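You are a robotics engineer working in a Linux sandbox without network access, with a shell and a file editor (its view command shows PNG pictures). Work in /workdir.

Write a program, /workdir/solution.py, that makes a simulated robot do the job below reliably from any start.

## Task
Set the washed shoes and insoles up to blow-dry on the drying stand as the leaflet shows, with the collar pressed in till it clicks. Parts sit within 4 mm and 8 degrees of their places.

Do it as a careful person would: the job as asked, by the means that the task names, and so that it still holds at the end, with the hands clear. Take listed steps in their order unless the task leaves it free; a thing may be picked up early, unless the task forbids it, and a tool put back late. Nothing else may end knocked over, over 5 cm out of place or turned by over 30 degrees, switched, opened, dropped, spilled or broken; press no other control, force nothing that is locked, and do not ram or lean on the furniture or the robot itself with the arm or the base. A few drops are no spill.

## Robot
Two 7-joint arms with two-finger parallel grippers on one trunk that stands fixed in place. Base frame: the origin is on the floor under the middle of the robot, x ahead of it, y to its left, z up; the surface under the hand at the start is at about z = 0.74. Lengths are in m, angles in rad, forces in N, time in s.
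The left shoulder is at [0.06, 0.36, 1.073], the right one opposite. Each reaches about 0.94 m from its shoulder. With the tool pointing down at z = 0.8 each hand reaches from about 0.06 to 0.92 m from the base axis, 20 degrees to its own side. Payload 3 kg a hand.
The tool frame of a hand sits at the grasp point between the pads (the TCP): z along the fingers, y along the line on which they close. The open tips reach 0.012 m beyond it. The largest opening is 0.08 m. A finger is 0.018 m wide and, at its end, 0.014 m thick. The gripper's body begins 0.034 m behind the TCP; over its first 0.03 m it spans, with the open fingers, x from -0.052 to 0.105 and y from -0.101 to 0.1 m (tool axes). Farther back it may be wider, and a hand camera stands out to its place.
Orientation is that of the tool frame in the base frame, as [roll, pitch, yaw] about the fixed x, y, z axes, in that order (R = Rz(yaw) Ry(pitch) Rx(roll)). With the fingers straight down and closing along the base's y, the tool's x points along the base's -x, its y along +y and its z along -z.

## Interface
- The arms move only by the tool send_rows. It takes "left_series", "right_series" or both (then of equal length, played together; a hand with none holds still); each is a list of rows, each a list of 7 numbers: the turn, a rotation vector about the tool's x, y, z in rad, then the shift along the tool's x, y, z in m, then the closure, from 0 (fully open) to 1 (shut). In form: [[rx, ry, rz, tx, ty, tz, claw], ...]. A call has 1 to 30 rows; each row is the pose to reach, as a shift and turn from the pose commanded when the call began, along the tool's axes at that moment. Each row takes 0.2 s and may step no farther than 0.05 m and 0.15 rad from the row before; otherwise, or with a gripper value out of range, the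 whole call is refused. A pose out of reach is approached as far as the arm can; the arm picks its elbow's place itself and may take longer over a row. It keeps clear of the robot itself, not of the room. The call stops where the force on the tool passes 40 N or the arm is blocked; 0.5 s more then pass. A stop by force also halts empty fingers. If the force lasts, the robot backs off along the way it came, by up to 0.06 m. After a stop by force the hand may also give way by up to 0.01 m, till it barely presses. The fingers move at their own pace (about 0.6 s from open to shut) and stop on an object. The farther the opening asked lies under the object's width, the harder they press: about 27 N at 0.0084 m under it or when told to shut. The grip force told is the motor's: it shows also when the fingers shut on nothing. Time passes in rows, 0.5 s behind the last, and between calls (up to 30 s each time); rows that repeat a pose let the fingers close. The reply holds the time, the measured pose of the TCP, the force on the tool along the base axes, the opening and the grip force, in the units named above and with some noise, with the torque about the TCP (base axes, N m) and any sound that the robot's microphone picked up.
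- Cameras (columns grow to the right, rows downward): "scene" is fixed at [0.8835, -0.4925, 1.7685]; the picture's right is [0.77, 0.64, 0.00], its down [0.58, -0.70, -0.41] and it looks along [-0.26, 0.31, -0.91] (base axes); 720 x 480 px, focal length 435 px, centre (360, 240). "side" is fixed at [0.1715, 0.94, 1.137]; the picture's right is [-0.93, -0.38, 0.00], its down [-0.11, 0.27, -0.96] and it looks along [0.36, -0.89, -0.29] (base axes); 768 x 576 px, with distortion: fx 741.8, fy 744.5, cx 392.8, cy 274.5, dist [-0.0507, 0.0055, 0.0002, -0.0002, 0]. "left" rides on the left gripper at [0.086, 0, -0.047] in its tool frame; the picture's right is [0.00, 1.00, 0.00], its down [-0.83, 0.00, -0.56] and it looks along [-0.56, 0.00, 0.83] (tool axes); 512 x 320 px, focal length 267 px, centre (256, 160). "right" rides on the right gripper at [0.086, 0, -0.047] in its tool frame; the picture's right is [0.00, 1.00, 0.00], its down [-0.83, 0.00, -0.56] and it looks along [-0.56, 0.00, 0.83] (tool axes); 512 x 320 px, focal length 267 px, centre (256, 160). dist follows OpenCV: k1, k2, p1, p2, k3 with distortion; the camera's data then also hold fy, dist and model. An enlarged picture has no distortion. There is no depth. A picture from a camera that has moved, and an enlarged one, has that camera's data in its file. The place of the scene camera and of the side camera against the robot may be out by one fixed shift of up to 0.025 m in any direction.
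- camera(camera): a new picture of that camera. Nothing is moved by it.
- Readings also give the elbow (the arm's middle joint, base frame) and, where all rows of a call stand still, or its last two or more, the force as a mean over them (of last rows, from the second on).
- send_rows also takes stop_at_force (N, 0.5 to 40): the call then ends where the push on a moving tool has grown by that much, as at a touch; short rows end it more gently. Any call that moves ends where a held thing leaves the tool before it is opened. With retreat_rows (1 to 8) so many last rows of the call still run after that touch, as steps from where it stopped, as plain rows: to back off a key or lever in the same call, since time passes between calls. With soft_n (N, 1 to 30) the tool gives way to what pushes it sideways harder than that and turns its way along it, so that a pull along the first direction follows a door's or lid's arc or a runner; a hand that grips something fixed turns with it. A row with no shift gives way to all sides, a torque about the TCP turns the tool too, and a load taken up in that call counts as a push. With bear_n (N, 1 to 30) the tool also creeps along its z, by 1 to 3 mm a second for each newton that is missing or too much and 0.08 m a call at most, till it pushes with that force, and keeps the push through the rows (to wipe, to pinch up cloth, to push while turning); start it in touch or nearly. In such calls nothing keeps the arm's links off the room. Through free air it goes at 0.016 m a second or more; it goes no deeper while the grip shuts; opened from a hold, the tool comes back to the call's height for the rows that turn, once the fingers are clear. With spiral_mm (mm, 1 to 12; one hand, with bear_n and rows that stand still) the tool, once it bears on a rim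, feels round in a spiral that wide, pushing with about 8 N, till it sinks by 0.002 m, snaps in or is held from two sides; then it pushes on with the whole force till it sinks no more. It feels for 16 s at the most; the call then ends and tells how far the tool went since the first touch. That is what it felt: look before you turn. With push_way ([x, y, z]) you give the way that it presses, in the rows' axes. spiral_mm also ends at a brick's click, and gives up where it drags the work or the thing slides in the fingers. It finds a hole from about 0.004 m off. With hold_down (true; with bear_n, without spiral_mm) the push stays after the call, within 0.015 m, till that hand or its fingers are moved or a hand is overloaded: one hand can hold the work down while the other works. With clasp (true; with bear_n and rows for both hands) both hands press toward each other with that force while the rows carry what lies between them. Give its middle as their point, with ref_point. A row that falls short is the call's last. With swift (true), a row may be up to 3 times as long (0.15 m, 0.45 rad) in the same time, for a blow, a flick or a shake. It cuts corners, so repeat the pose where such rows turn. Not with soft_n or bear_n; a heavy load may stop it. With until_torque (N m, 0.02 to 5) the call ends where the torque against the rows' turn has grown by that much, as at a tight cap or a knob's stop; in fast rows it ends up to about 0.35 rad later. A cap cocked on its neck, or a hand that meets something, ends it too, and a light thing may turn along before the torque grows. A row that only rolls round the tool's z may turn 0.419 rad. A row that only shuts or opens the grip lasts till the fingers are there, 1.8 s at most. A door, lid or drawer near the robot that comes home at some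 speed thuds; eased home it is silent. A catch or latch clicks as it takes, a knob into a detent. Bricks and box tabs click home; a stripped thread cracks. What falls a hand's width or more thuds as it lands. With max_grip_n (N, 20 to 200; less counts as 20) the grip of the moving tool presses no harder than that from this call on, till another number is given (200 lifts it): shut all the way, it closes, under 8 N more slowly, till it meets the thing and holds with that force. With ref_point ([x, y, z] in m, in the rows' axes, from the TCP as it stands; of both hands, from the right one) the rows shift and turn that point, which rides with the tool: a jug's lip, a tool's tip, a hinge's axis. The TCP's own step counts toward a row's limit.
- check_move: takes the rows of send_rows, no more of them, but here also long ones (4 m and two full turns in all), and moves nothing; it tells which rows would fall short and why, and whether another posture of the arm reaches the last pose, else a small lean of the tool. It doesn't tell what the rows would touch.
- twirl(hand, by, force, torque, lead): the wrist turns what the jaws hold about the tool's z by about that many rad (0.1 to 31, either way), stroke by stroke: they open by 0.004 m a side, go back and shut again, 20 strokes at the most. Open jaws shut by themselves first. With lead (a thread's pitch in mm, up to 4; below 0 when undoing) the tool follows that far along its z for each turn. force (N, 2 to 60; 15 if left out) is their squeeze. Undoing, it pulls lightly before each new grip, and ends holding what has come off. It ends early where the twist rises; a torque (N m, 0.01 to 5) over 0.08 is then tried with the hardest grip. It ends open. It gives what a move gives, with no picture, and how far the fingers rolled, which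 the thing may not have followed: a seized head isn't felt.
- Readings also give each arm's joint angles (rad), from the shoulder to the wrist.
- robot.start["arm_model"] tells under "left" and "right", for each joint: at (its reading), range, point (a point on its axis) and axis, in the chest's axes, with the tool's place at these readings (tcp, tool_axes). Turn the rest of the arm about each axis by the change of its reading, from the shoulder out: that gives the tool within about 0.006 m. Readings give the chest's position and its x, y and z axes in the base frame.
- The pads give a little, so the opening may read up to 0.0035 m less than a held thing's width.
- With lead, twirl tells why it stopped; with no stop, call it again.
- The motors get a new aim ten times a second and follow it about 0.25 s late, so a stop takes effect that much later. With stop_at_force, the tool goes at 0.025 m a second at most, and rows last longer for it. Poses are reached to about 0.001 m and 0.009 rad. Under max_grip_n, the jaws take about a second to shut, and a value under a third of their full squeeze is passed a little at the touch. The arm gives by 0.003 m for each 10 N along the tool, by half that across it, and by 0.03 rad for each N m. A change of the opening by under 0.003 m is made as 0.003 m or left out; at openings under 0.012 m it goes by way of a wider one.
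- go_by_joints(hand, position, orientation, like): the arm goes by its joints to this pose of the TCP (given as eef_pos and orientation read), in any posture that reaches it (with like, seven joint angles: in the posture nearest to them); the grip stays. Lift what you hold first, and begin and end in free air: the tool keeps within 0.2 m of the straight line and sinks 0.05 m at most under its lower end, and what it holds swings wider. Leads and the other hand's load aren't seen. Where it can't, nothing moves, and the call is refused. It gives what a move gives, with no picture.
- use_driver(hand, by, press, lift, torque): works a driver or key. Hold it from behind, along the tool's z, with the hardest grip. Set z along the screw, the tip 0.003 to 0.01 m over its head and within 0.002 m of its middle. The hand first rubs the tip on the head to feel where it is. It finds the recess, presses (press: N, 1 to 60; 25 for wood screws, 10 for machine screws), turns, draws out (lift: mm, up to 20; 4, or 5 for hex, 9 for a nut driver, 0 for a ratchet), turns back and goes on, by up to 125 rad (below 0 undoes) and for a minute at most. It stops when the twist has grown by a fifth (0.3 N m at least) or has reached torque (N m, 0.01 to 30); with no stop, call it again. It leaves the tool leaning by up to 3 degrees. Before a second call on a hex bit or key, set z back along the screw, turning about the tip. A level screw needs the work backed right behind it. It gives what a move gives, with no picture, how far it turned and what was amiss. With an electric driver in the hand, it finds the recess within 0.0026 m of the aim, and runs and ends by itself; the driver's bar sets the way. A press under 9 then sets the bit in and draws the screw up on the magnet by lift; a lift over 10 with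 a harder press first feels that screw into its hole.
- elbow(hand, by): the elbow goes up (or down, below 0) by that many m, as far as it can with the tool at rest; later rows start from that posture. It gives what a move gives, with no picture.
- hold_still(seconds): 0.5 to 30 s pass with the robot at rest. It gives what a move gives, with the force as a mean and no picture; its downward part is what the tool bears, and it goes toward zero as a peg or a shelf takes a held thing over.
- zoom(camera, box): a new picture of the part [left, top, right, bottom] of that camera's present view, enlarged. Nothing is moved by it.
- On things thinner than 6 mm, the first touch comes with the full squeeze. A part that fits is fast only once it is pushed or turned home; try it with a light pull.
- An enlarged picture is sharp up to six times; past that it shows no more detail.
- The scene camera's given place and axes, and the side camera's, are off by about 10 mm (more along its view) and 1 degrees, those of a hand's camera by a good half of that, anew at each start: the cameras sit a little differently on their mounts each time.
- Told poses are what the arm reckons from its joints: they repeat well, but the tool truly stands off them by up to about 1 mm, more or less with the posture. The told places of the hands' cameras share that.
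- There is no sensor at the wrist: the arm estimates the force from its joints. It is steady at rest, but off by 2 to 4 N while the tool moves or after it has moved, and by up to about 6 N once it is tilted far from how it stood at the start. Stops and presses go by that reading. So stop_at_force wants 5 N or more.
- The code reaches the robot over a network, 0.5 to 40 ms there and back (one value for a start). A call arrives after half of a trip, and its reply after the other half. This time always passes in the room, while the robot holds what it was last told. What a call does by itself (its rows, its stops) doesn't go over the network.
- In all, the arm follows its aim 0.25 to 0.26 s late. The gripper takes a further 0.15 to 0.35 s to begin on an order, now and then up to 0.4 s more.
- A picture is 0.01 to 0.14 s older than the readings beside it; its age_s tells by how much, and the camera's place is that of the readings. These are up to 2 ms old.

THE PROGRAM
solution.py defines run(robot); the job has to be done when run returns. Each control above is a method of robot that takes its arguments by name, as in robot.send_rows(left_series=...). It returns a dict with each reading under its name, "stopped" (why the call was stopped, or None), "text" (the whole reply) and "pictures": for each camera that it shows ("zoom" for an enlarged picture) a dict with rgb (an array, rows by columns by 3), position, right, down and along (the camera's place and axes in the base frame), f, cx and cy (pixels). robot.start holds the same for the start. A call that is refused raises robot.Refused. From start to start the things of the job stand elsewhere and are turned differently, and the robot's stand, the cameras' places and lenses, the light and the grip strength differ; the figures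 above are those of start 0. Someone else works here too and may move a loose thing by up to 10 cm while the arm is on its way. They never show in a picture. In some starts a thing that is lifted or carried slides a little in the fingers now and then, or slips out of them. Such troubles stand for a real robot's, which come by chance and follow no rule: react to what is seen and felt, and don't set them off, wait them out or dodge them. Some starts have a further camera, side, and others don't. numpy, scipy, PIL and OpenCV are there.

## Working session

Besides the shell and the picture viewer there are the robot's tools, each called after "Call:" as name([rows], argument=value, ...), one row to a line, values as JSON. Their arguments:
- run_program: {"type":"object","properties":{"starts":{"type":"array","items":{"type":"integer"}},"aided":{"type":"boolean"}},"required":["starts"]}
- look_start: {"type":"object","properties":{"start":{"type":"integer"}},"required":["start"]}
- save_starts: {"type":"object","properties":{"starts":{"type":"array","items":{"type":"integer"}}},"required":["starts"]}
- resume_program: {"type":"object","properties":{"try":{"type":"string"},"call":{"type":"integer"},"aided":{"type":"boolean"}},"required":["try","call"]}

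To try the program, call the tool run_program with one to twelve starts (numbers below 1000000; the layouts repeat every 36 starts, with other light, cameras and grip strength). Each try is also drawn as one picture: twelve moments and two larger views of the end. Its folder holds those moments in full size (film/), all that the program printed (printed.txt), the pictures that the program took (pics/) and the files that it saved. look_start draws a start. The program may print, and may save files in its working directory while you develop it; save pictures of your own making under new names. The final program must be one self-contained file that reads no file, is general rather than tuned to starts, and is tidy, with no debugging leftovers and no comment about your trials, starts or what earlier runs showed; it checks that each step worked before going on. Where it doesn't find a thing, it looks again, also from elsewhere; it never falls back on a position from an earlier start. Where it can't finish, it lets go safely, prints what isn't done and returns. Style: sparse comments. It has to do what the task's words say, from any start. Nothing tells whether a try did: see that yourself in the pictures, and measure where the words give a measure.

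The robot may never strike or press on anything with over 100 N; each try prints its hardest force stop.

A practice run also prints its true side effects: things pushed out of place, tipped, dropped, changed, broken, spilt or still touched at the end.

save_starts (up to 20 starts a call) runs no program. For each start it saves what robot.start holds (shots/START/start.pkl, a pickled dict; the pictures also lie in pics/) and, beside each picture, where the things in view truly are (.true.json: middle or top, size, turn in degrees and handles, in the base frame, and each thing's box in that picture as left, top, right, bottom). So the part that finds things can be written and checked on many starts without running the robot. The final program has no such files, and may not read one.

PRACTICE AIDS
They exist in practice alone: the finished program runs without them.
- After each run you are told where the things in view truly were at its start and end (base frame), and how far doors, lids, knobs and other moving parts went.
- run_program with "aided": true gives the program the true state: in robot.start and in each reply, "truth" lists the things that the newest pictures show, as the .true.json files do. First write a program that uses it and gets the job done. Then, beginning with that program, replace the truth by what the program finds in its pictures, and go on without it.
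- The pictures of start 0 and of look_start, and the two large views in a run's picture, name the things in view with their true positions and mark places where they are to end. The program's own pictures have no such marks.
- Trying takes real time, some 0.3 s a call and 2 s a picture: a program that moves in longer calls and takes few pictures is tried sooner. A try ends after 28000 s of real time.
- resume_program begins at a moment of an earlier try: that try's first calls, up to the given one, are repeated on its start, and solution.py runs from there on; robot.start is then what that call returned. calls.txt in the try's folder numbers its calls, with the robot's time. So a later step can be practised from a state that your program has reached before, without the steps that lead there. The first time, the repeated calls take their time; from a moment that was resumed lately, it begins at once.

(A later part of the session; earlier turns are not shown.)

```bash
cd /workdir; cat src/g_job.py
```

```text
# ---------------------------------------------------------------- knowing where things are

NEAR = (14, 25)
ROUGHLY = (7, 14)
LEANS = np.array([shift(z=5) @ turn(x=lean) @ shift(z=-5) for lean in (-5, 0, 5)])
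NUDGES = np.array([(0, 0), (0, 5), (0, -5), (5, 0), (-5, 0), (7, 7), (7, -7), (-7, 7), (-7, -7)])


class Scene:
    """The arms, the things on the table and the ways to keep track of them.

    built_in holds the seats of the parts that later ones cover; they are known by the stand's place.
    lost holds the things that were last forgotten, as a hint where to look for them.
    """

    def __init__(self, robot):
        self.sounds = []
        self.arms = {side: Arm(robot, side, self.sounds) for side in SIDES}
        self.table, self.things, self.built_in = Table(), [], {}
        self.setbacks, self.aim, self.lost = [], None, []
        for side, arm in self.arms.items():
            arm.partner = self.arms[other_side(side)]

    def all(self, kind):
        return [thing for thing in self.things if thing.kind is kind]

    def others(self, *things):
        return [other for other in self.things if other not in things]

    def held(self):
        return [arm.held for arm in self.arms.values() if arm.held]

    def missing(self):
        return [kind for kind in KINDS if len(self.all(kind)) < kind.count]

    def forget(self, thing):
        self.things.remove(thing)
        self.lost = [thing, *self.lost[:3]]

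    def headroom(self):
        """The height up to which there may be things that aren't known."""
        return max(({LEAFLET: 265, DRYER: 190}.get(kind, 80) for kind in self.missing()), default=0)

    def room(self, *without):
        return Room(self.others(*without), self.table, self.headroom(), self.setbacks)

    def present(self, *without):
        """The room with the arms where they are now."""
        hands = {side: (arm.T, arm.gap) for side, arm in self.arms.items()}
        return Room(self.others(*without), self.table, self.headroom(), self.setbacks, hands)

    @property
    def stand(self):
        return self.all(STAND)[0]

    def sitter(self, seat, leeway):
        """The thing that rests within the leeway (mm, degrees) of the seat, if any."""
        home = self.stand.T @ seat.local @ seat.sag
        for thing in self.others(*self.held()):
            if thing.kind is seat.kind and np.less(seat.kind.misfit(thing.T, home), leeway).all():
                return thing

    def go(self, arm, T):
        """Takes the hand to T in stretches and sets the elbow right between them, the more often the nearer the wall."""
        room = self.present(arm.held)
        poses = room.route(arm, T)
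        while True:
            elbows = posture(arm.side, np.array([arm.T, *poses[:10]]))[2]
            stretch = int(np.clip((elbows[:, 1].min() - self.table.right - 110) / 18, 3, 10))
            if abs(arm.joints[2]) > 0.035 * stretch and room.gap(arm.side, arm.T, arm.gap, arm.load) > 16:
                arm.unwind()
            if not poses:
                return
            stretch = 3 if abs(arm.joints[2]) > 0.5 else stretch
            arm.follow(poses[:stretch])
            poses = poses[stretch:]

    def go_look(self, arm, T):
        """Takes an empty hand as far towards a viewpoint as it gets."""
        arm.opening = WIDE
        try:
            self.go(arm, T)
        except Slip:
            raise
        except Mishap as mishap:
            log('LOOK', mishap)
            self.setbacks.append((arm.side, T))
            self.back_off(arm)

    def back_off(self, arm):
        """Draws an empty hand gently out of whatever it is in."""
        if not arm.held and self.present().gap(arm.side, arm.T, WIDE) < 12:
            back = arm.T @ shift(z=-50)
            arm.play(between(arm.T, back if back[2, 3] > arm.T[2, 3] else shift(z=20) @ back, 12, 6), stop_at_force=15)

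    def park(self, arm):
        if apart(arm.T, PARK[arm.side])[0] > 20:
            self.go(arm, PARK[arm.side])

    def use(self, side):
        self.park(self.arms[side].partner)
        return self.arms[side]

    def views(self, side, spots, distance, headings=(None,)):
        """Pictures of those spots that the hand can get a look at."""
        arm, views = self.use(side), []
        for spot, heading in itertools.product(spots, headings):
            T = self.room().viewpoint(side, np.array(spot, float), distance, heading)[1]
            if T is not None:
                self.go_look(arm, T)
                views.append(arm.picture())
        return views

    def overview(self, side, offset=0):
        sign = 1 if side == 'left' else -1
        spots = [(x + offset, sign * (y + offset), 0) for x, y in ((470, 130), (820, 130), (820, 400), (470, 400))]
        return self.views(side, spots, 430)

    def glances(self, spot, distance=300):
        """Pictures of the spot from three sides, by the empty hand that gets there best."""
        options = []
        for side in SIDES:
            cost, T = self.room().viewpoint(side, spot, distance)
            if T is not None and not self.arms[side].held:
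                options.append((cost + length(T[:3, 3] - self.arms[side].T[:3, 3]) / 300, side, heading_of(T @ DOWN)))
        if not options:
            return []
        _, side, yaw = min(options)
        return self.views(side, [spot], distance, yaw + np.array([-65, 0, 65]))

    def survey(self):
        """Measures the table, finds the things and sets the hands' cameras right."""
        views, arms = [], list(self.arms.values())
        for arm in arms:
            own = self.overview(arm.side)
            arm.white = white_of(own)
            locate_fingers(arm, own)
            if arm.side == 'left':
                self.table.measure(own)
            views += own
        self.find(views, (LEAFLET, STAND))
        if self.all(STAND):
            calibrate(arms, [self.stand], views, (8, 6, 4, 3, 2))
        self.find(views)
        self.seek(views, False)
        for side, headings in (('right', (-50, 20, 90)), ('left', (-90, -20, 50))):
            views += self.views(side, [self.stand.middle], 330, headings)
        calibrate(arms, [self.stand], views, (6, 4, 3))
        for arm in arms:
            locate_fingers(arm, views)
        calibrate(arms, self.things, views, (6, 4, 2.5, 1.5, 1.5))
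        for spout in self.all(SPOUT):
            clues = Clues(views, self.others(spout), self.table)
            own, reverse = (clues.refine(Thing(SPOUT, T))[0] for T in (spout.T, spout.T @ SPOUT.reversals[0]))
            log('ends', round(own, 2), round(reverse, 2))
            if reverse > own - 0.18:
                self.inspect(spout)
        self.seek(views, False)

    def sightings(self, clues, kind, fallen):
        """The best guesses at one more thing of the kind, with their scores."""
        found = [clues.search(kind)] if fallen or kind is not INSOLE else []
        for rack in self.all(RACK) if kind is INSOLE else ():
            found += clues.racked(rack, [y for y in (-20, 20) if all(
                length(apply(rack.T, (0, y, 41)) - insole.middle) > 15 for insole in self.all(INSOLE))])
        for holder in self.all(HOLDER) if kind is DRYER else ():
            found.append(clues.choose(kind, holder.T @ IN_HOLDER.local @ SPINS))
        found += [clues.refine(Thing(kind, t.T), t.spread is LOOSE) for t in self.lost if t.kind is kind]
        if fallen and kind.candidates:
            if self.all(STAND):
                seats = np.array([self.stand.T @ seat.local @ seat.sag for seat in SEATS if seat.kind is kind])
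                found += [clues.refine(Thing(kind, T @ alike)) for T in seats for alike in kind.alike]
            score, thing = clues.search(kind, True)
            found.append((score - 0.15, thing))
        return found

    def find(self, views, kinds=KINDS, fallen=False):
        """Adds the missing things that the views show."""
        clues = Clues(views, self.others(*self.held()), self.table)
        for kind in kinds:
            misses = 0
            while kind in self.missing() and misses < 2:
                score, thing = max(self.sightings(clues, kind, fallen), key=first, default=(0, None))
                log('find', kind.name, round(score, 2), thing and six(thing.T))
                if score < kind.needs:
                    misses += 1
                else:
                    self.things.append(thing)
                    clues.add(thing)

    def seek(self, views, fallen=True):
        """Looks over the whole table, and again from other places, as long as something is missing."""
        for offset in (-40, 50, 0):
            if not self.missing():
                return
            for side in SIDES:
                if not self.arms[side].held:
                    views = views[-10:] + self.overview(side, offset)
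            self.find(views, fallen=fallen or not offset)
        if self.missing():
            raise Stuck(f'the {self.missing()[0].name} cannot be found')

    def track(self, thing, views, spread=None):
        """Fits the thing anew, with whatever is seated on it, and returns the share of its outline that is found."""
        riders = {self.sitter(seat, NEAR) for seat in SEATS} - {None} if thing.kind is STAND else ()
        before, level, others = thing.T, thing.level, self.others(thing)
        if spread is None:
            spread = SLIDING if thing.spread is LOOSE and len(views) < 2 else thing.spread
        starts = [before, *level @ LEANS] if thing.on_edge else before @ thing.kind.alike
        found = best_fit(thing, views, others, starts, spread)
        if found < 0.88 and spread[1] and not thing.on_edge:
            starts = [shift(*level[:2, :2] @ nudge) @ thing.T for nudge in NUDGES]
            found = best_fit(thing, views, others, starts, spread, enough=0.88)
        tell_ends(thing, views, others)
        for rider in riders:
            rider.T = thing.T @ inv(before) @ rider.T
        return found

    def update(self, views):
        """Corrects the things that the views show well and forgets those that are gone."""
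        for thing in self.others(*self.held(), *self.all(LEAFLET), *self.built_in):
            spots, others = apply(thing.T, thing.kind.marks[0]), self.others(thing)
            good = [view for view in views if length(view.T[:3, 3] - thing.middle) < 520
                    and view.project(spots)[1].mean() > (0.95 if thing.kind is DRYER else 0.6)
                    and len(view.outline(thing, others)[0]) > 25]
            if len(good) > 1 and self.track(thing, good) < 0.42:
                self.forget(thing)

    def inspect(self, thing):
        """Finds the thing anew in close pictures."""
        views = self.glances(thing.middle, 150 + thing.mesh.radius)
        self.forget(thing)
        self.find(views, [thing.kind], True)

    def review(self, spot):
        """Takes a fresh look around the spot and finds whatever is no longer where it was."""
        if not self.missing():
            self.built_in = {thing: seat for thing, seat in self.built_in.items() if self.sitter(COVERS[seat], NEAR)}
        views = self.glances(spot)
        self.update(views)
        if self.missing():
            known = list(self.things)
            self.find(views, fallen=True)
            self.seek(views)
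            for thing in self.others(*known):
                self.inspect(thing)
            for thing, seat in self.built_in.items() if self.all(STAND) else ():
                thing.T = self.stand.T @ seat.local


# ---------------------------------------------------------------- the job

TAPS = [radius * spin[:2, 1] for radius, step in ((1.9, 4), (3.7, 3)) for spin in SPINS[::step]]


def slides(tool, grip, drops, tilts, sides):
    """Poses to which a held thing may have slid and turned between the pads, the likeliest first."""
    down = -tool[2, :3] * (1, 0, 1)
    aside = np.cross(down, (0, 1, 0))
    tries = itertools.product((0, 7, 14, 21, -7, 29)[:drops], (0, -9, 9, -18, 18, -28, 28, -38, 38)[:tilts],
                              (0, -9, 9)[:sides])
    return [tool @ shift(*(drop * down + x * aside)) @ turn(y=tilt) @ inv(grip)
            for drop, tilt, x in sorted(tries, key=np.linalg.norm)]


class Placing:
    """One attempt to carry the held thing to where and to leave it there.

    short is how far that pose lies above the seat, and depth how far the thing is then sunk in.
    watched tells whether the other hand has a view from the side; it is None until that hand is called.
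    """

    def __init__(self, job, arm, stop, where):
        self.job, self.arm, self.thing, self.seat, self.base = job, arm, arm.held, stop.seat, stop.base
        self.local, self.watched = inv(self.frame) @ where, None
        self.short = max(self.local[2, 3] - stop.seat.local[2, 3], 0) if stop.seat else 0
        self.depth = stop.seat.depth - self.short if stop.seat else 0
        self.way = where[:3, 2] if self.depth else UP

    @property
    def frame(self):
        return self.base.T if self.base else np.eye(4)

    def above(self, height):
        return shift(*(height * self.way)) @ self.frame @ self.local @ self.arm.grip

    @property
    def left(self):
        return dot(self.arm.T[:3, 3] - self.above(0)[:3, 3], self.way)

    def check_room(self):
        arm, T = self.arm, self.above(0)
        if self.job.room(self.thing).gap(arm.side, T, arm.gap) < -2 or np.isinf(strain(arm.side, T)):
            raise Mishap(f'the {self.thing.kind.name} has turned too far in the fingers')

    def check_base(self):
        """Corrects the base's place as far as the hand's camera shows it."""
        base = self.base
        if base:
            view = self.arm.picture()
            shown = len(view.outline(base, self.job.others(base))[0])
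            if shown > 80 and self.job.track(base, [view], (2, 2, 0, 0, 0, 0.006)) < 0.45:
                raise Mishap(f'the {base.kind.name} is not where it was', base)

    def side_view(self):
        """The other hand's picture. An insole is free along its slot, so the slot is measured in it as well."""
        view = self.arm.partner.picture(self.thing, 35)
        if self.thing.kind is INSOLE:
            self.job.track(self.base, [view], (2, 0, 0, 0, 0, 0))
        return view

    def measure(self):
        self.job.check_grip(self.arm)
        if self.arm.unsure and self.watched is None:
            self.watched = self.job.call_helper(self.arm)
        if self.watched:
            self.job.look_across(self.arm, self.side_view())
        self.check_room()

    def bear(self, force, **options):
        self.arm.play([self.arm.T] * 8, bear_n=force, push_way=(-self.way @ self.arm.T[:3, :3]).tolist(), **options)

    def rise(self, by):
        self.arm.line(shift(*(by * self.way)) @ self.arm.T, 8)

    def aim(self, height):
        self.check_base()
        self.measure()
        if self.arm.feel(self.above(height), 12):
            raise Jam(f'the {self.thing.kind.name} met something on its way down')
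< truncated lines 333-517 >
        self.aim, arm.opening = (arm.side, T), opening
        self.go(arm, T @ shift(z=-STANDOFF))
        for look in range(6):
            self.watch(thing, [arm.picture(thing)])
            before, T = T, frame() @ seen_as @ grasp.T
            if np.greater(apart(T, where @ grasp.T), (8, 8)).any():
                return False
            arm.line(T @ shift(z=-45 if look else -55))
            if look and np.less(apart(T, before), (2.5, 3)).all():
                break
        racked = thing.on_edge and self.rack_of(thing)
        self.grip(arm, thing, T, grasp)
        if racked:
            self.ease(arm, racked)
        return True

    def rack_of(self, insole):
        return next((rack for rack in self.all(RACK) if length(rack.middle - insole.middle) < 50), None)

    def ease(self, arm, rack):
        """An insole that leans outward jams in the rack, so it is set upright, which draws the rack a little nearer."""
        insole = arm.held
        lean = np.degrees(np.arcsin(insole.T[2, 1]))
        way = -np.sign(lean) * insole.level[:3, 1]
        if abs(lean) > 7 and dot(way, insole.middle - rack.middle) > 0:
            angle = min(abs(lean) - 4, 10)
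            pull = shift(*3.5 * angle * way)
            upright = insole.T @ shift(z=10) @ turn(x=-np.sign(lean) * angle) @ shift(z=-10)
            for thing in [rack] + [other for other in self.others(insole) if other.on_edge and self.rack_of(other)]:
                thing.T = pull @ thing.T
            log('EASE', lean, pull[:3, 3])
            arm.line(pull @ upright @ arm.grip, 3)

    def grip(self, arm, thing, T, grasp):
        """Goes in along the fingers to T, shuts them and checks the hold."""
        opening, upright = arm.opening, thing.T[2, 2] > 0.9999 and thing.kind is not INSOLE
        arm.settle(T @ shift(z=-45))
        stopped = arm.feel(T, 9)
        if apply(T, hand_corners(opening))[:, 2].min() < 2.5:
            stopped = stopped or arm.feel(shift(z=-4) @ T, 6)
            arm.settle(shift(z=0.7) @ arm.T if stopped else T)
        if apart(arm.T, T)[0] > 3.5:
            raise Mishap(f'the hand met something on its way to the {thing.kind.name}', thing)
        grip = grasp.T @ shift(z=(inv(T) @ arm.T)[2, 3])
        arm.open(0)
        arm.held, arm.grasp, arm.grip, arm.seen, arm.width = thing, grasp, grip, None, arm.gap
        arm.unsure, arm.strange = thing.kind is INSOLE, False
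        if not arm.grips(grasp) or abs(arm.gap - grasp.width) > 6 or self.check_grip(arm) < 0.3:
            arm.held = None
            arm.open(opening)
            raise Mishap(f'the {thing.kind.name} is not well between the fingers', thing)
        if upright:
            arm.unsure |= max(apart(arm.grip, grip)) > 4
            arm.grip, thing.T = grip, arm.T @ inv(grip)

    def fit_held(self, arm, view, starts, spread):
        """The share of the held thing's outline that is found from the best of these starts, and the grip there."""
        thing, others = arm.held, self.others(arm.held)
        found = best_fit(thing, [view], others, starts, spread, arm.T, 0.9)
        if thing.kind is DRYER and found < 0.9:
            found = best_fit(thing, [view], others, thing.T @ DRYER.alike, spread, arm.T)
        grip, thing.T = inv(thing.T) @ arm.T, arm.T @ inv(arm.grip)
        return found, grip

    def check_grip(self, arm):
        """Measures how the held thing sits in the fingers and returns the share of its outline that is found.

        After the first time only a clear slide counts.
        """
        thing = arm.held
        if thing.kind is DRYER and arm.grasp.close:
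            arm.unsure = True
            return 1
        view, edge_on = arm.picture(thing), thing.kind is INSOLE and arm.grasp.width < 6
        if arm.seen is None or edge_on:
            spread = (0, 1, 0, 0, 0, 0) if edge_on else (2, 1, 2, 0.01, 0.06, 0.01)
            found, arm.grip = self.fit_held(arm, view, [arm.T @ inv(arm.grip)], spread)
            arm.seen = arm.grip
        else:
            thing.T = arm.T @ inv(arm.seen)
            found = fit(thing, [view], self.others(thing), (1,), np.zeros(6), arm.T)
            better, seen = self.fit_held(arm, view, slides(arm.T, arm.seen, 4, 5, 1), (2, 1, 2, 0.04, 0.06, 0.02))
            log('regrip', round(found, 2), round(better, 2), six(inv(seen) @ arm.seen))
            if better > found + 0.07 and (arm.unsure or np.greater(apart(inv(seen), inv(arm.seen)), (2, 3)).any()):
                found, arm.grip, arm.seen = better, arm.grip @ inv(arm.seen) @ seen, seen
                log('ADOPT')
            arm.unsure |= found < 0.6 or max(apart(arm.seen, arm.grasp.T)) > 7 or abs(arm.gap - arm.width) > 2
        thing.T = arm.T @ inv(arm.grip)
        return found

    def call_helper(self, arm):
        """Brings the other hand to where it sees the held thing from the side; False if that fails."""
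        helper, thing, room = arm.partner, arm.held, self.present()
        rim = apply(inv(arm.grip), thing.mesh.hull[::len(thing.mesh.hull) // 40 + 1])

        def rate(T):
            eye = apply(inv(arm.T) @ T, CAMERA[:3, 3])
            hidden = hand_mesh(round(arm.gap)).hides(eye, rim).mean()
            crowded = max(110 - room.to_other_arm(helper.side, T, WIDE, bulk(helper.side, T)), 0)
            return 40 * hidden + 30 * (1 - abs(unit(eye)[1])) ** 2 + (crowded / 25) ** 2

        T = room.viewpoint(helper.side, thing.middle - 15 * UP, 340, slopes=(20, 32, 44), rate=rate)[1]
        if T is not None:
            self.go_look(helper, T)
        return T is not None and apart(helper.T, T)[0] < 80

    def look_across(self, arm, view):
        """Measures with the other hand's camera how the held thing has slid and turned between the pads."""
        found, grip = self.fit_held(arm, view, slides(arm.T, arm.grip, 6, 9, 3), (9, 1, 9, 0, 0.2, 0))
        grip = grip @ shift(y=(inv(grip) @ arm.grip)[1, 3])
        log('across', arm.held.kind.name, round(found, 2), six(inv(grip) @ arm.grip), truth_of(arm.held))
        arm.strange = found < 0.5
        if found > 0.6 and max(apart(inv(grip), inv(arm.grip))) > 1.2:
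            arm.grip = arm.seen = grip
            arm.held.T = arm.T @ inv(grip)

    def hand_over(self, giver, where, twin, grasp):
        """Brings the held thing to where the other hand can take it with that grasp, and passes it on."""
        thing, taker = giver.held, giver.partner
        self.aim = giver.side, where
        self.lift(giver)
        self.go(giver, where)
        self.check_grip(giver)
        self.aim, taker.opening = (taker.side, thing.T @ twin @ grasp.T), grasp.opening
        self.go(taker, thing.T @ twin @ grasp.T @ shift(z=-STANDOFF))
        self.check_grip(giver)
        if giver.unsure:
            self.look_across(giver, taker.picture(thing, 35))
        self.grip(taker, thing, thing.T @ twin @ grasp.T, grasp)
        giver.held = None
        giver.open(giver.grasp.opening)
        giver.line(giver.T @ shift(z=-STANDOFF), 12)
        self.park(giver)

    def lift(self, arm):
        if arm.held.mesh.lowest(arm.held.T) < 70:
            arm.line(shift(z=35) @ arm.T, 8)

    def put(self, arm, stop, where, opening):
        placing = Placing(self, arm, stop, where)
        placing.carry()
        placing.release(opening)

    def drag(self, thing):
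        """Draws a thing that cannot be gripped where it lies towards open space, with the shut fingers on its top."""
        room, points = self.room(thing), apply(thing.T, thing.mesh.cloud)
        top = points[(points[:, 2] - 0.4 * length((points - thing.middle)[:, :2])).argmax()]
        points = points[points[:, 2] > points[:, 2].min() + 3][::3] + UP

        def promise(way):
            gaps = np.array([room.distances(points + share * way, 45) for share in (0, 0.15, 0.3, 0.6, 1)])
            blocked = (gaps < 3).mean(1)
            return (gaps[-1].mean() - 150 * (blocked.max() - blocked[0]) - length(top + way - (560, 0, 0)) / 12
                    + RANDOM.normal())

        way = max((45 * spin[:3, 0] for spin in SPINS), key=promise)
        poses = np.array([shift(*top) @ spin @ turn(y=tilt) @ DOWN @ shift(z=-12) @ turn(z=flip)
                          for spin in SPINS[::2] for tilt in (0, 25, 45) for flip in (0, 90, 180, 270)])
        options = sorted((cost + 6 * (1 + T[2, 2]), side, k) for side in SIDES
                         for k, (T, cost) in enumerate(zip(poses, strain(side, poses) + room.doubt(side, poses))))
        for cost, side, k in options:
            T = shift(z=6) @ poses[k]
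            if np.isfinite(cost) and all(room.toll(side, shift(*share * way) @ T, 0, 0) < 8 for share in (0, 0.5, 1)):
                arm = self.use(side)
                log('DRAG', side, top.round(), way.round(), six(T @ DOWN))
                self.aim, arm.opening = (side, T), 0
                self.go(arm, shift(z=45) @ T)
                arm.feel(shift(z=-14) @ T, 6)
                arm.play(between(arm.T, shift(*way) @ arm.T, 3, 3), bear_n=6, push_way=(-T[2, :3]).tolist())
                arm.line(shift(z=55) @ arm.T)
                thing.T = shift(*way) @ thing.T
                return

    def bring(self, seats):
        """Takes one step towards filling one of the seats."""
        kind = seats[0].kind
        for arm in self.arms.values():
            if arm.held and arm.held.kind is not kind:
                self.give_up(arm)
        for seat, cover in COVERS.items():
            if cover.kind is kind and self.sitter(seat, ROUGHLY):
                self.built_in[self.sitter(seat, ROUGHLY)] = seat
        settled = [self.sitter(seat, ROUGHLY) for seat in SEATS if seat.kind is kind and seat not in seats]
        things = self.held() or [thing for thing in self.all(kind) if thing not in settled]
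        seat = max(seats, key=lambda seat: (self.stand.T @ seat.local)[0, 3])
        for thing in list(things):
            spot = apply(inv(self.stand.T), thing.middle)
            if (abs(spot[:2]) < (170, 115)).all():
                things, seat = [thing], min(seats, key=lambda seat: length(seat.local[:3, 3] - spot))
        cost, carries, thing = min([(*self.plan(thing, self.goal(seat)), thing) for thing in things], key=first)
        log('plan', kind.name, round(cost, 1), len(carries), carries and type(carries[0][0]).__name__)
        if cost > 50 and self.sitter(seat, 1.5 * seat.leeway if carries else ROUGHLY):
            self.tries[seat] += 4
            return
        strange = self.failures > 1 and any(arm.held and arm.strange for arm in self.arms.values())
        if strange or not carries or self.failures % 5 == 4:
            for arm in self.arms.values():
                if arm.held:
                    self.give_up(arm)
            if not thing.on_edge and not (kind is DRYER and thing.T[2, 2] > 0.9) and not self.sitter(seat, NEAR):
                self.drag(thing)
            raise Mishap(f'there is no way to bring the {kind.name} to its place', thing)
        source, stop, side, g = carries[0]
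        passing, taking = isinstance(source, Handover), (source, side, g)
        if passing:
            pick, meeting, twin = source.choice(side, g)
            taking = source.source, 1 - side, pick
        arm = self.use(SIDES[taking[1]])
        if not arm.held:
            where, opening = taking[0].choice(*taking[1:])
            if not self.take(arm, thing, where, stop.holds[taking[2]], opening):
                return
        if passing:
            self.hand_over(arm, meeting, twin, stop.holds[g])
        else:
            self.tries[seat] += stop.seat is seat
            self.put(arm, stop, *stop.choice(side, g))

    def recover(self, mishap):
        """Backs away and takes stock."""
        thing = mishap.thing
        if self.aim and not isinstance(mishap, Slip):
            self.setbacks.append(self.aim)
        spot = (thing.middle if thing else self.aim[1][:3, 3]) * (1, 1, 0)
        for arm in self.arms.values():
            self.back_off(arm)
            arm.unsure = True
        if thing in self.others(*self.held()):
            self.forget(thing)
        if self.missing() or not self.held() or isinstance(mishap, Jam):
            self.review(spot)

    def work(self):
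        self.survey()
        trouble, shaken, checked = None, False, False
        for _ in range(120):
            try:
                if trouble or self.missing():
                    mishap, trouble, shaken = trouble or Mishap('something is missing'), None, True
                    self.recover(mishap)
                elif shaken and not self.held():
                    shaken = False
                    self.review(self.stand.middle)
                elif self.next_seats():
                    checked = False
                    self.bring(self.next_seats())
                    self.failures = 0
                elif not checked:
                    self.review(self.all(DRYER)[0].middle)
                    self.review(self.stand.middle)
                    checked = True
                else:
                    return
            except Mishap as mishap:
                log('MISHAP', mishap)
                trouble, self.failures = mishap, self.failures + 1
                if self.failures > 16:
                    raise Stuck(str(mishap)) from mishap

    def set_down(self, arm):
        """Lowers the held thing as it is, on a free spot if there is one, and lets go."""
        thing = arm.held
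        for spot in self.free_spots(thing, self.room(thing)):
            with contextlib.suppress(Mishap):
                if arm.held:
                    self.lift(arm)
                    self.go(arm, shift(*(spot - thing.middle[:2]), 60 - thing.mesh.lowest(thing.T)) @ arm.T)
                break
        for _ in range(4):
            if not arm.held or arm.feel(shift(z=-100) @ arm.T, 7):
                break
        arm.held = None
        arm.open(arm.gap + 14)
        self.back_off(arm)

    def give_up(self, arm):
        thing = arm.held
        self.set_down(arm)
        raise Mishap(f'the {thing.kind.name} had to be set down', thing)

    def finish(self):
        """Gets the hands empty and clear, and tells what isn't done."""
        for arm in sorted(self.arms.values(), key=lambda arm: arm.T[2, 3]):
            with contextlib.suppress(Mishap, arm.robot.Refused):
                if arm.held:
                    self.set_down(arm)
                self.park(arm)
        undone = [seat.kind.name for seat in SEATS if not (self.all(STAND) and self.filled(seat))]
        print('Not in place: ' + ', '.join(undone) if undone else 'All parts are in place.')
        for seat in SEATS:
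            t = self.sitter(seat, (30, 40)); log('END', seat.kind.name, t and np.round(seat.kind.misfit(t.T, self.stand.T @ seat.local @ seat.sag), 1))


def run(robot):
    job = Job(robot)
    try:
        job.work()
    except (Mishap, Stuck, robot.Refused) as reason:
        print(f'Cannot go on: {reason}')
    job.finish()
```

```bash
cd /workdir; sed -n 325,520p src/g_job.py
```

```text
    def rise(self, by):
        self.arm.line(shift(*(by * self.way)) @ self.arm.T, 8)

    def aim(self, height):
        self.check_base()
        self.measure()
        if self.arm.feel(self.above(height), 12):
            raise Jam(f'the {self.thing.kind.name} met something on its way down')
        self.arm.settle(self.above(height))

    def lower(self):
        """Feels its way down, giving way to the sides where it sticks; True if the thing has arrived."""
        self.arm.feel(self.above(0 if self.short > 1 else -3), 7)
        log('touch: left', round(self.left, 1))
        if self.left > 3:
            self.measure()
        before = np.inf
        while self.depth and 5 < self.left < before - 2:
            before = self.left
            self.bear(9, soft_n=5)
            log('bear: left', round(self.left, 1), 'off', six(inv(self.above(self.left)) @ self.arm.T))
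        return abs(self.left) < (6 if self.depth else 9)

    def realign(self):
        """Lines the thing up anew as the other hand sees it, but does not pull out what has entered and may cling."""
        if self.left > self.depth - 4:
            self.rise(4)
        self.arm.unsure = True
        self.check_base()
        self.measure()
        self.arm.feel(self.above(self.left), 15)
        return self.lower()

    def tap_about(self):
        """Dabs the thing down round about the aim until it slips off the rim into its place."""
        rim, centre = self.left, self.local
        for offset in TAPS if rim > self.depth - 4 else ():
            self.rise(rim + 2.5 - self.left)
            self.local = shift(*offset * (self.thing.kind is not INSOLE, 1)) @ centre
            self.arm.line(self.above(rim + 2.5))
            self.arm.play(between(self.arm.T, self.above(rim - 5), 1.5, 3), stop_at_force=6)
            log('tap', offset, round(self.left, 1))
            if self.left < rim - 3.5:
                return self.lower()
        return False

    def sink(self):
        """An insole that went in leaning may jump when let go, so it is straightened and lowered if there is room."""
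        arm, home, room = self.arm, self.frame @ self.seat.local, self.job.room(self.thing)
        lean = np.degrees(np.arcsin((inv(home) @ self.thing.T)[2, 1]))
        for rise, angle in itertools.product((0, 2, 4), np.linspace(np.copysign(5.5, lean), lean, 4)):
            T = home @ shift(z=10 + rise) @ turn(x=angle) @ shift(z=-10) @ arm.grip
            if np.isfinite(strain(arm.side, T)) and room.gap(arm.side, T, arm.gap) > 0:
                log('SINK', rise, angle)
                arm.feel(T, 9)
                return

    def carry(self):
        arm, thing, depth = self.arm, self.thing, self.depth
        self.job.aim = arm.side, self.above(0)
        self.check_room()
        if np.less(apart(thing.T, self.frame @ self.local), NEAR).all() and self.left < 4:
            arm.settle(shift(z=2) @ arm.T)
            heights = [2]
        else:
            self.job.lift(arm)
            self.job.go(arm, self.above(depth + 35))
            heights = [depth + 12, depth + (12 if thing.kind is INSOLE else 5)]
        try:
            for height in heights:
                self.aim(height)
            if not (self.lower() or depth and (self.realign() or self.tap_about())):
                raise Jam(f'the {thing.kind.name} does not go down into its place')
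        except Mishap:
            if arm.held and self.left < depth + 20:
                self.rise(depth + 20 - self.left)
            raise

    def release(self, opening):
        """Presses the thing home, lets go and looks at how it sits."""
        arm, thing, seat = self.arm, self.thing, self.seat
        if seat and seat.push > 7:
            self.bear(seat.push)
        if seat in SEATS[-2:] and not self.job.clicked:
            self.bear(30)
        if self.short > 1 and thing.kind is INSOLE:
            self.sink()
        log('put: left', round(self.left, 1))
        arm.held = None
        thing.T = self.frame @ (seat.local @ turn(z=heading_of(self.local)) @ seat.sag if seat else self.local)
        arm.open(min(opening, arm.gap + 12))
        arm.line(arm.T @ shift(z=-STANDOFF), 12)
        self.check_base()
        self.job.watch(thing, [arm.picture(thing), self.side_view()] if self.watched else [arm.picture(thing)])
        if seat: log('placed', six(inv(self.frame @ seat.local @ seat.sag) @ thing.T), np.round(thing.kind.misfit(thing.T, self.frame @ seat.local @ seat.sag), 1), truth_of(thing))


class Job(Scene):
    def __init__(self, robot):
        super().__init__(robot)
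        self.tries, self.done, self.failures = dict.fromkeys(SEATS, 0), set(), 0

    @property
    def clicked(self):
        """The collar snaps as its catch takes and pops if it comes free."""
        return self.sounds[-1:] == ['snap']

    def filled(self, seat):
        """Whether the seat holds its thing. What was found right once is allowed a wider error of measurement."""
        if seat.kind is COLLAR:
            return self.clicked and bool(self.sitter(seat, ROUGHLY))
        if self.sitter(seat, seat.leeway * (1.3 if seat in self.done else 1)):
            self.done.add(seat)
            return True
        self.done.discard(seat)
        return False

    def next_seats(self):
        """The open seats of the first unfinished step, or of a held thing's step if it has something to go on.

        After several tries a rough fit has to do.
        """
        steps = [[seat for seat in seats
                  if not (self.filled(seat) or self.tries[seat] > 3 and self.sitter(seat, ROUGHLY))] for seats in STEPS]
        for before, seats in zip([[], *STEPS], steps):
            if seats and seats[0].kind in [thing.kind for thing in self.held()]:
                if all(self.sitter(seat, ROUGHLY) for seat in before):
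                    return seats
        return next(filter(None, steps), [])

    def free_spots(self, thing, room):
        """Up to four places in the middle of the table that have room for the thing."""
        spots, chosen = itertools.product(range(420, 700, 45), range(-360, 361, 45)), []
        for spot in sorted(spots, key=lambda s: abs(s[0] - 540) + abs(s[1])):
            if len(chosen) < 4 and all(length(np.subtract(spot, other)) > 120 for other in chosen):
                if room.to_things([(*spot, 15)], 200) > thing.mesh.radius + 25:
                    chosen.append(spot)
        return chosen

    def stations(self, thing, room):
        """Places where the thing can be put down to be taken anew."""
        kind, stops = thing.kind, []
        if kind is INSOLE:
            rack = self.all(RACK)[0]
            return [Stop(kind, [rack.T @ seat.local @ twin], 0, seat, rack) for seat in IN_RACK for twin in RACK.twins
                    if room.to_things(apply(rack.T @ seat.local, [(0, 0, 35)])) > 10]
        yaws = (0,) if kind.round else range(0, 360 // len(kind.twins), 30)
        for spot, yaw, rest in itertools.product(self.free_spots(thing, room), yaws, kind.rests):
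            T = turn(z=yaw) @ rest
            stops.append(Stop(kind, [shift(*(spot - apply(T, thing.mesh.centre)[:2])) @ T]))
        if kind is DRYER:
            stops += [Stop(kind, [base.T @ seat.local @ shift(z=z) @ spin for z in (0, 8, 16)], (0, 1, 2), seat, base)
                      for base, seat in ((self.all(HOLDER)[0], IN_HOLDER), (self.stand, IN_COLLAR)) for spin in SPINS]
        return stops

    def goal(self, seat):
        home = self.stand.T @ seat.local
        if seat.kind is not INSOLE:
            return Stop(seat.kind, [home], seat=seat, base=self.stand)
        leans = span(21, 3)
        sunk = np.minimum(20, 2.1 / np.tan(np.radians(abs(leans) + 0.01)))
        return Stop(INSOLE, [home @ shift(z=20 - d / 2) @ turn(x=a) @ shift(z=-d / 2) for a, d in zip(leans, sunk)],
                    (leans / 5) ** 2 + 2 * (sunk < 19), seat, self.stand)

    def plan(self, thing, goal, *without):
        """The cost and the carries: direct if that is easy, else by way of a station or of the other hand."""
        kind, room, source, own = thing.kind, self.room(thing, *without), Stop(thing.kind, [thing.T]), []
        if thing.on_edge:
            leans = span(21, 3)
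            poses = [thing.level @ shift(z=10) @ turn(x=lean) @ shift(z=-10) for lean in leans]
            source = Stop(kind, poses, (leans / 3) ** 2, actual=thing.T)
        for arm in self.arms.values():
            if arm.held:
                source, own = InHand(arm), [Grasp(arm.grip, arm.grasp.width, 8, 0, arm.grasp.spare)]
        best = cheapest(room, kind.holds() + own, [source, goal], np.inf)
        for enough, spare, start in ((28, False, source), (50, True, source), (50, True, Handover(kind, source))):
            if best[0] > enough:
                stops = [start, goal, *self.stations(thing, room)]
                best = min(best, cheapest(room, kind.holds(spare) + own, stops, best[0]), key=first)
        return best

    def watch(self, thing, views):
        """Fits the thing to a close picture of one hand or of both, and raises Mishap if it isn't there."""
        spread, least = ((4 * (len(views) > 1), 2, 0, 0.08, 0, 0.02), 0.3) if thing.on_edge else (None, 0.5)
        if self.track(thing, views, spread) < least:
            raise Mishap(f'the {thing.kind.name} is not where it was', thing)

    def take(self, arm, thing, where, grasp, opening):
        """Grips the thing as if it lay at where; False if it has moved so far that a new plan is needed."""
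        def frame():
            return thing.level if thing.on_edge else thing.T

        seen_as, T = inv(frame()) @ where, where @ grasp.T
        self.aim, arm.opening = (arm.side, T), opening
        self.go(arm, T @ shift(z=-STANDOFF))
        for look in range(6):
```

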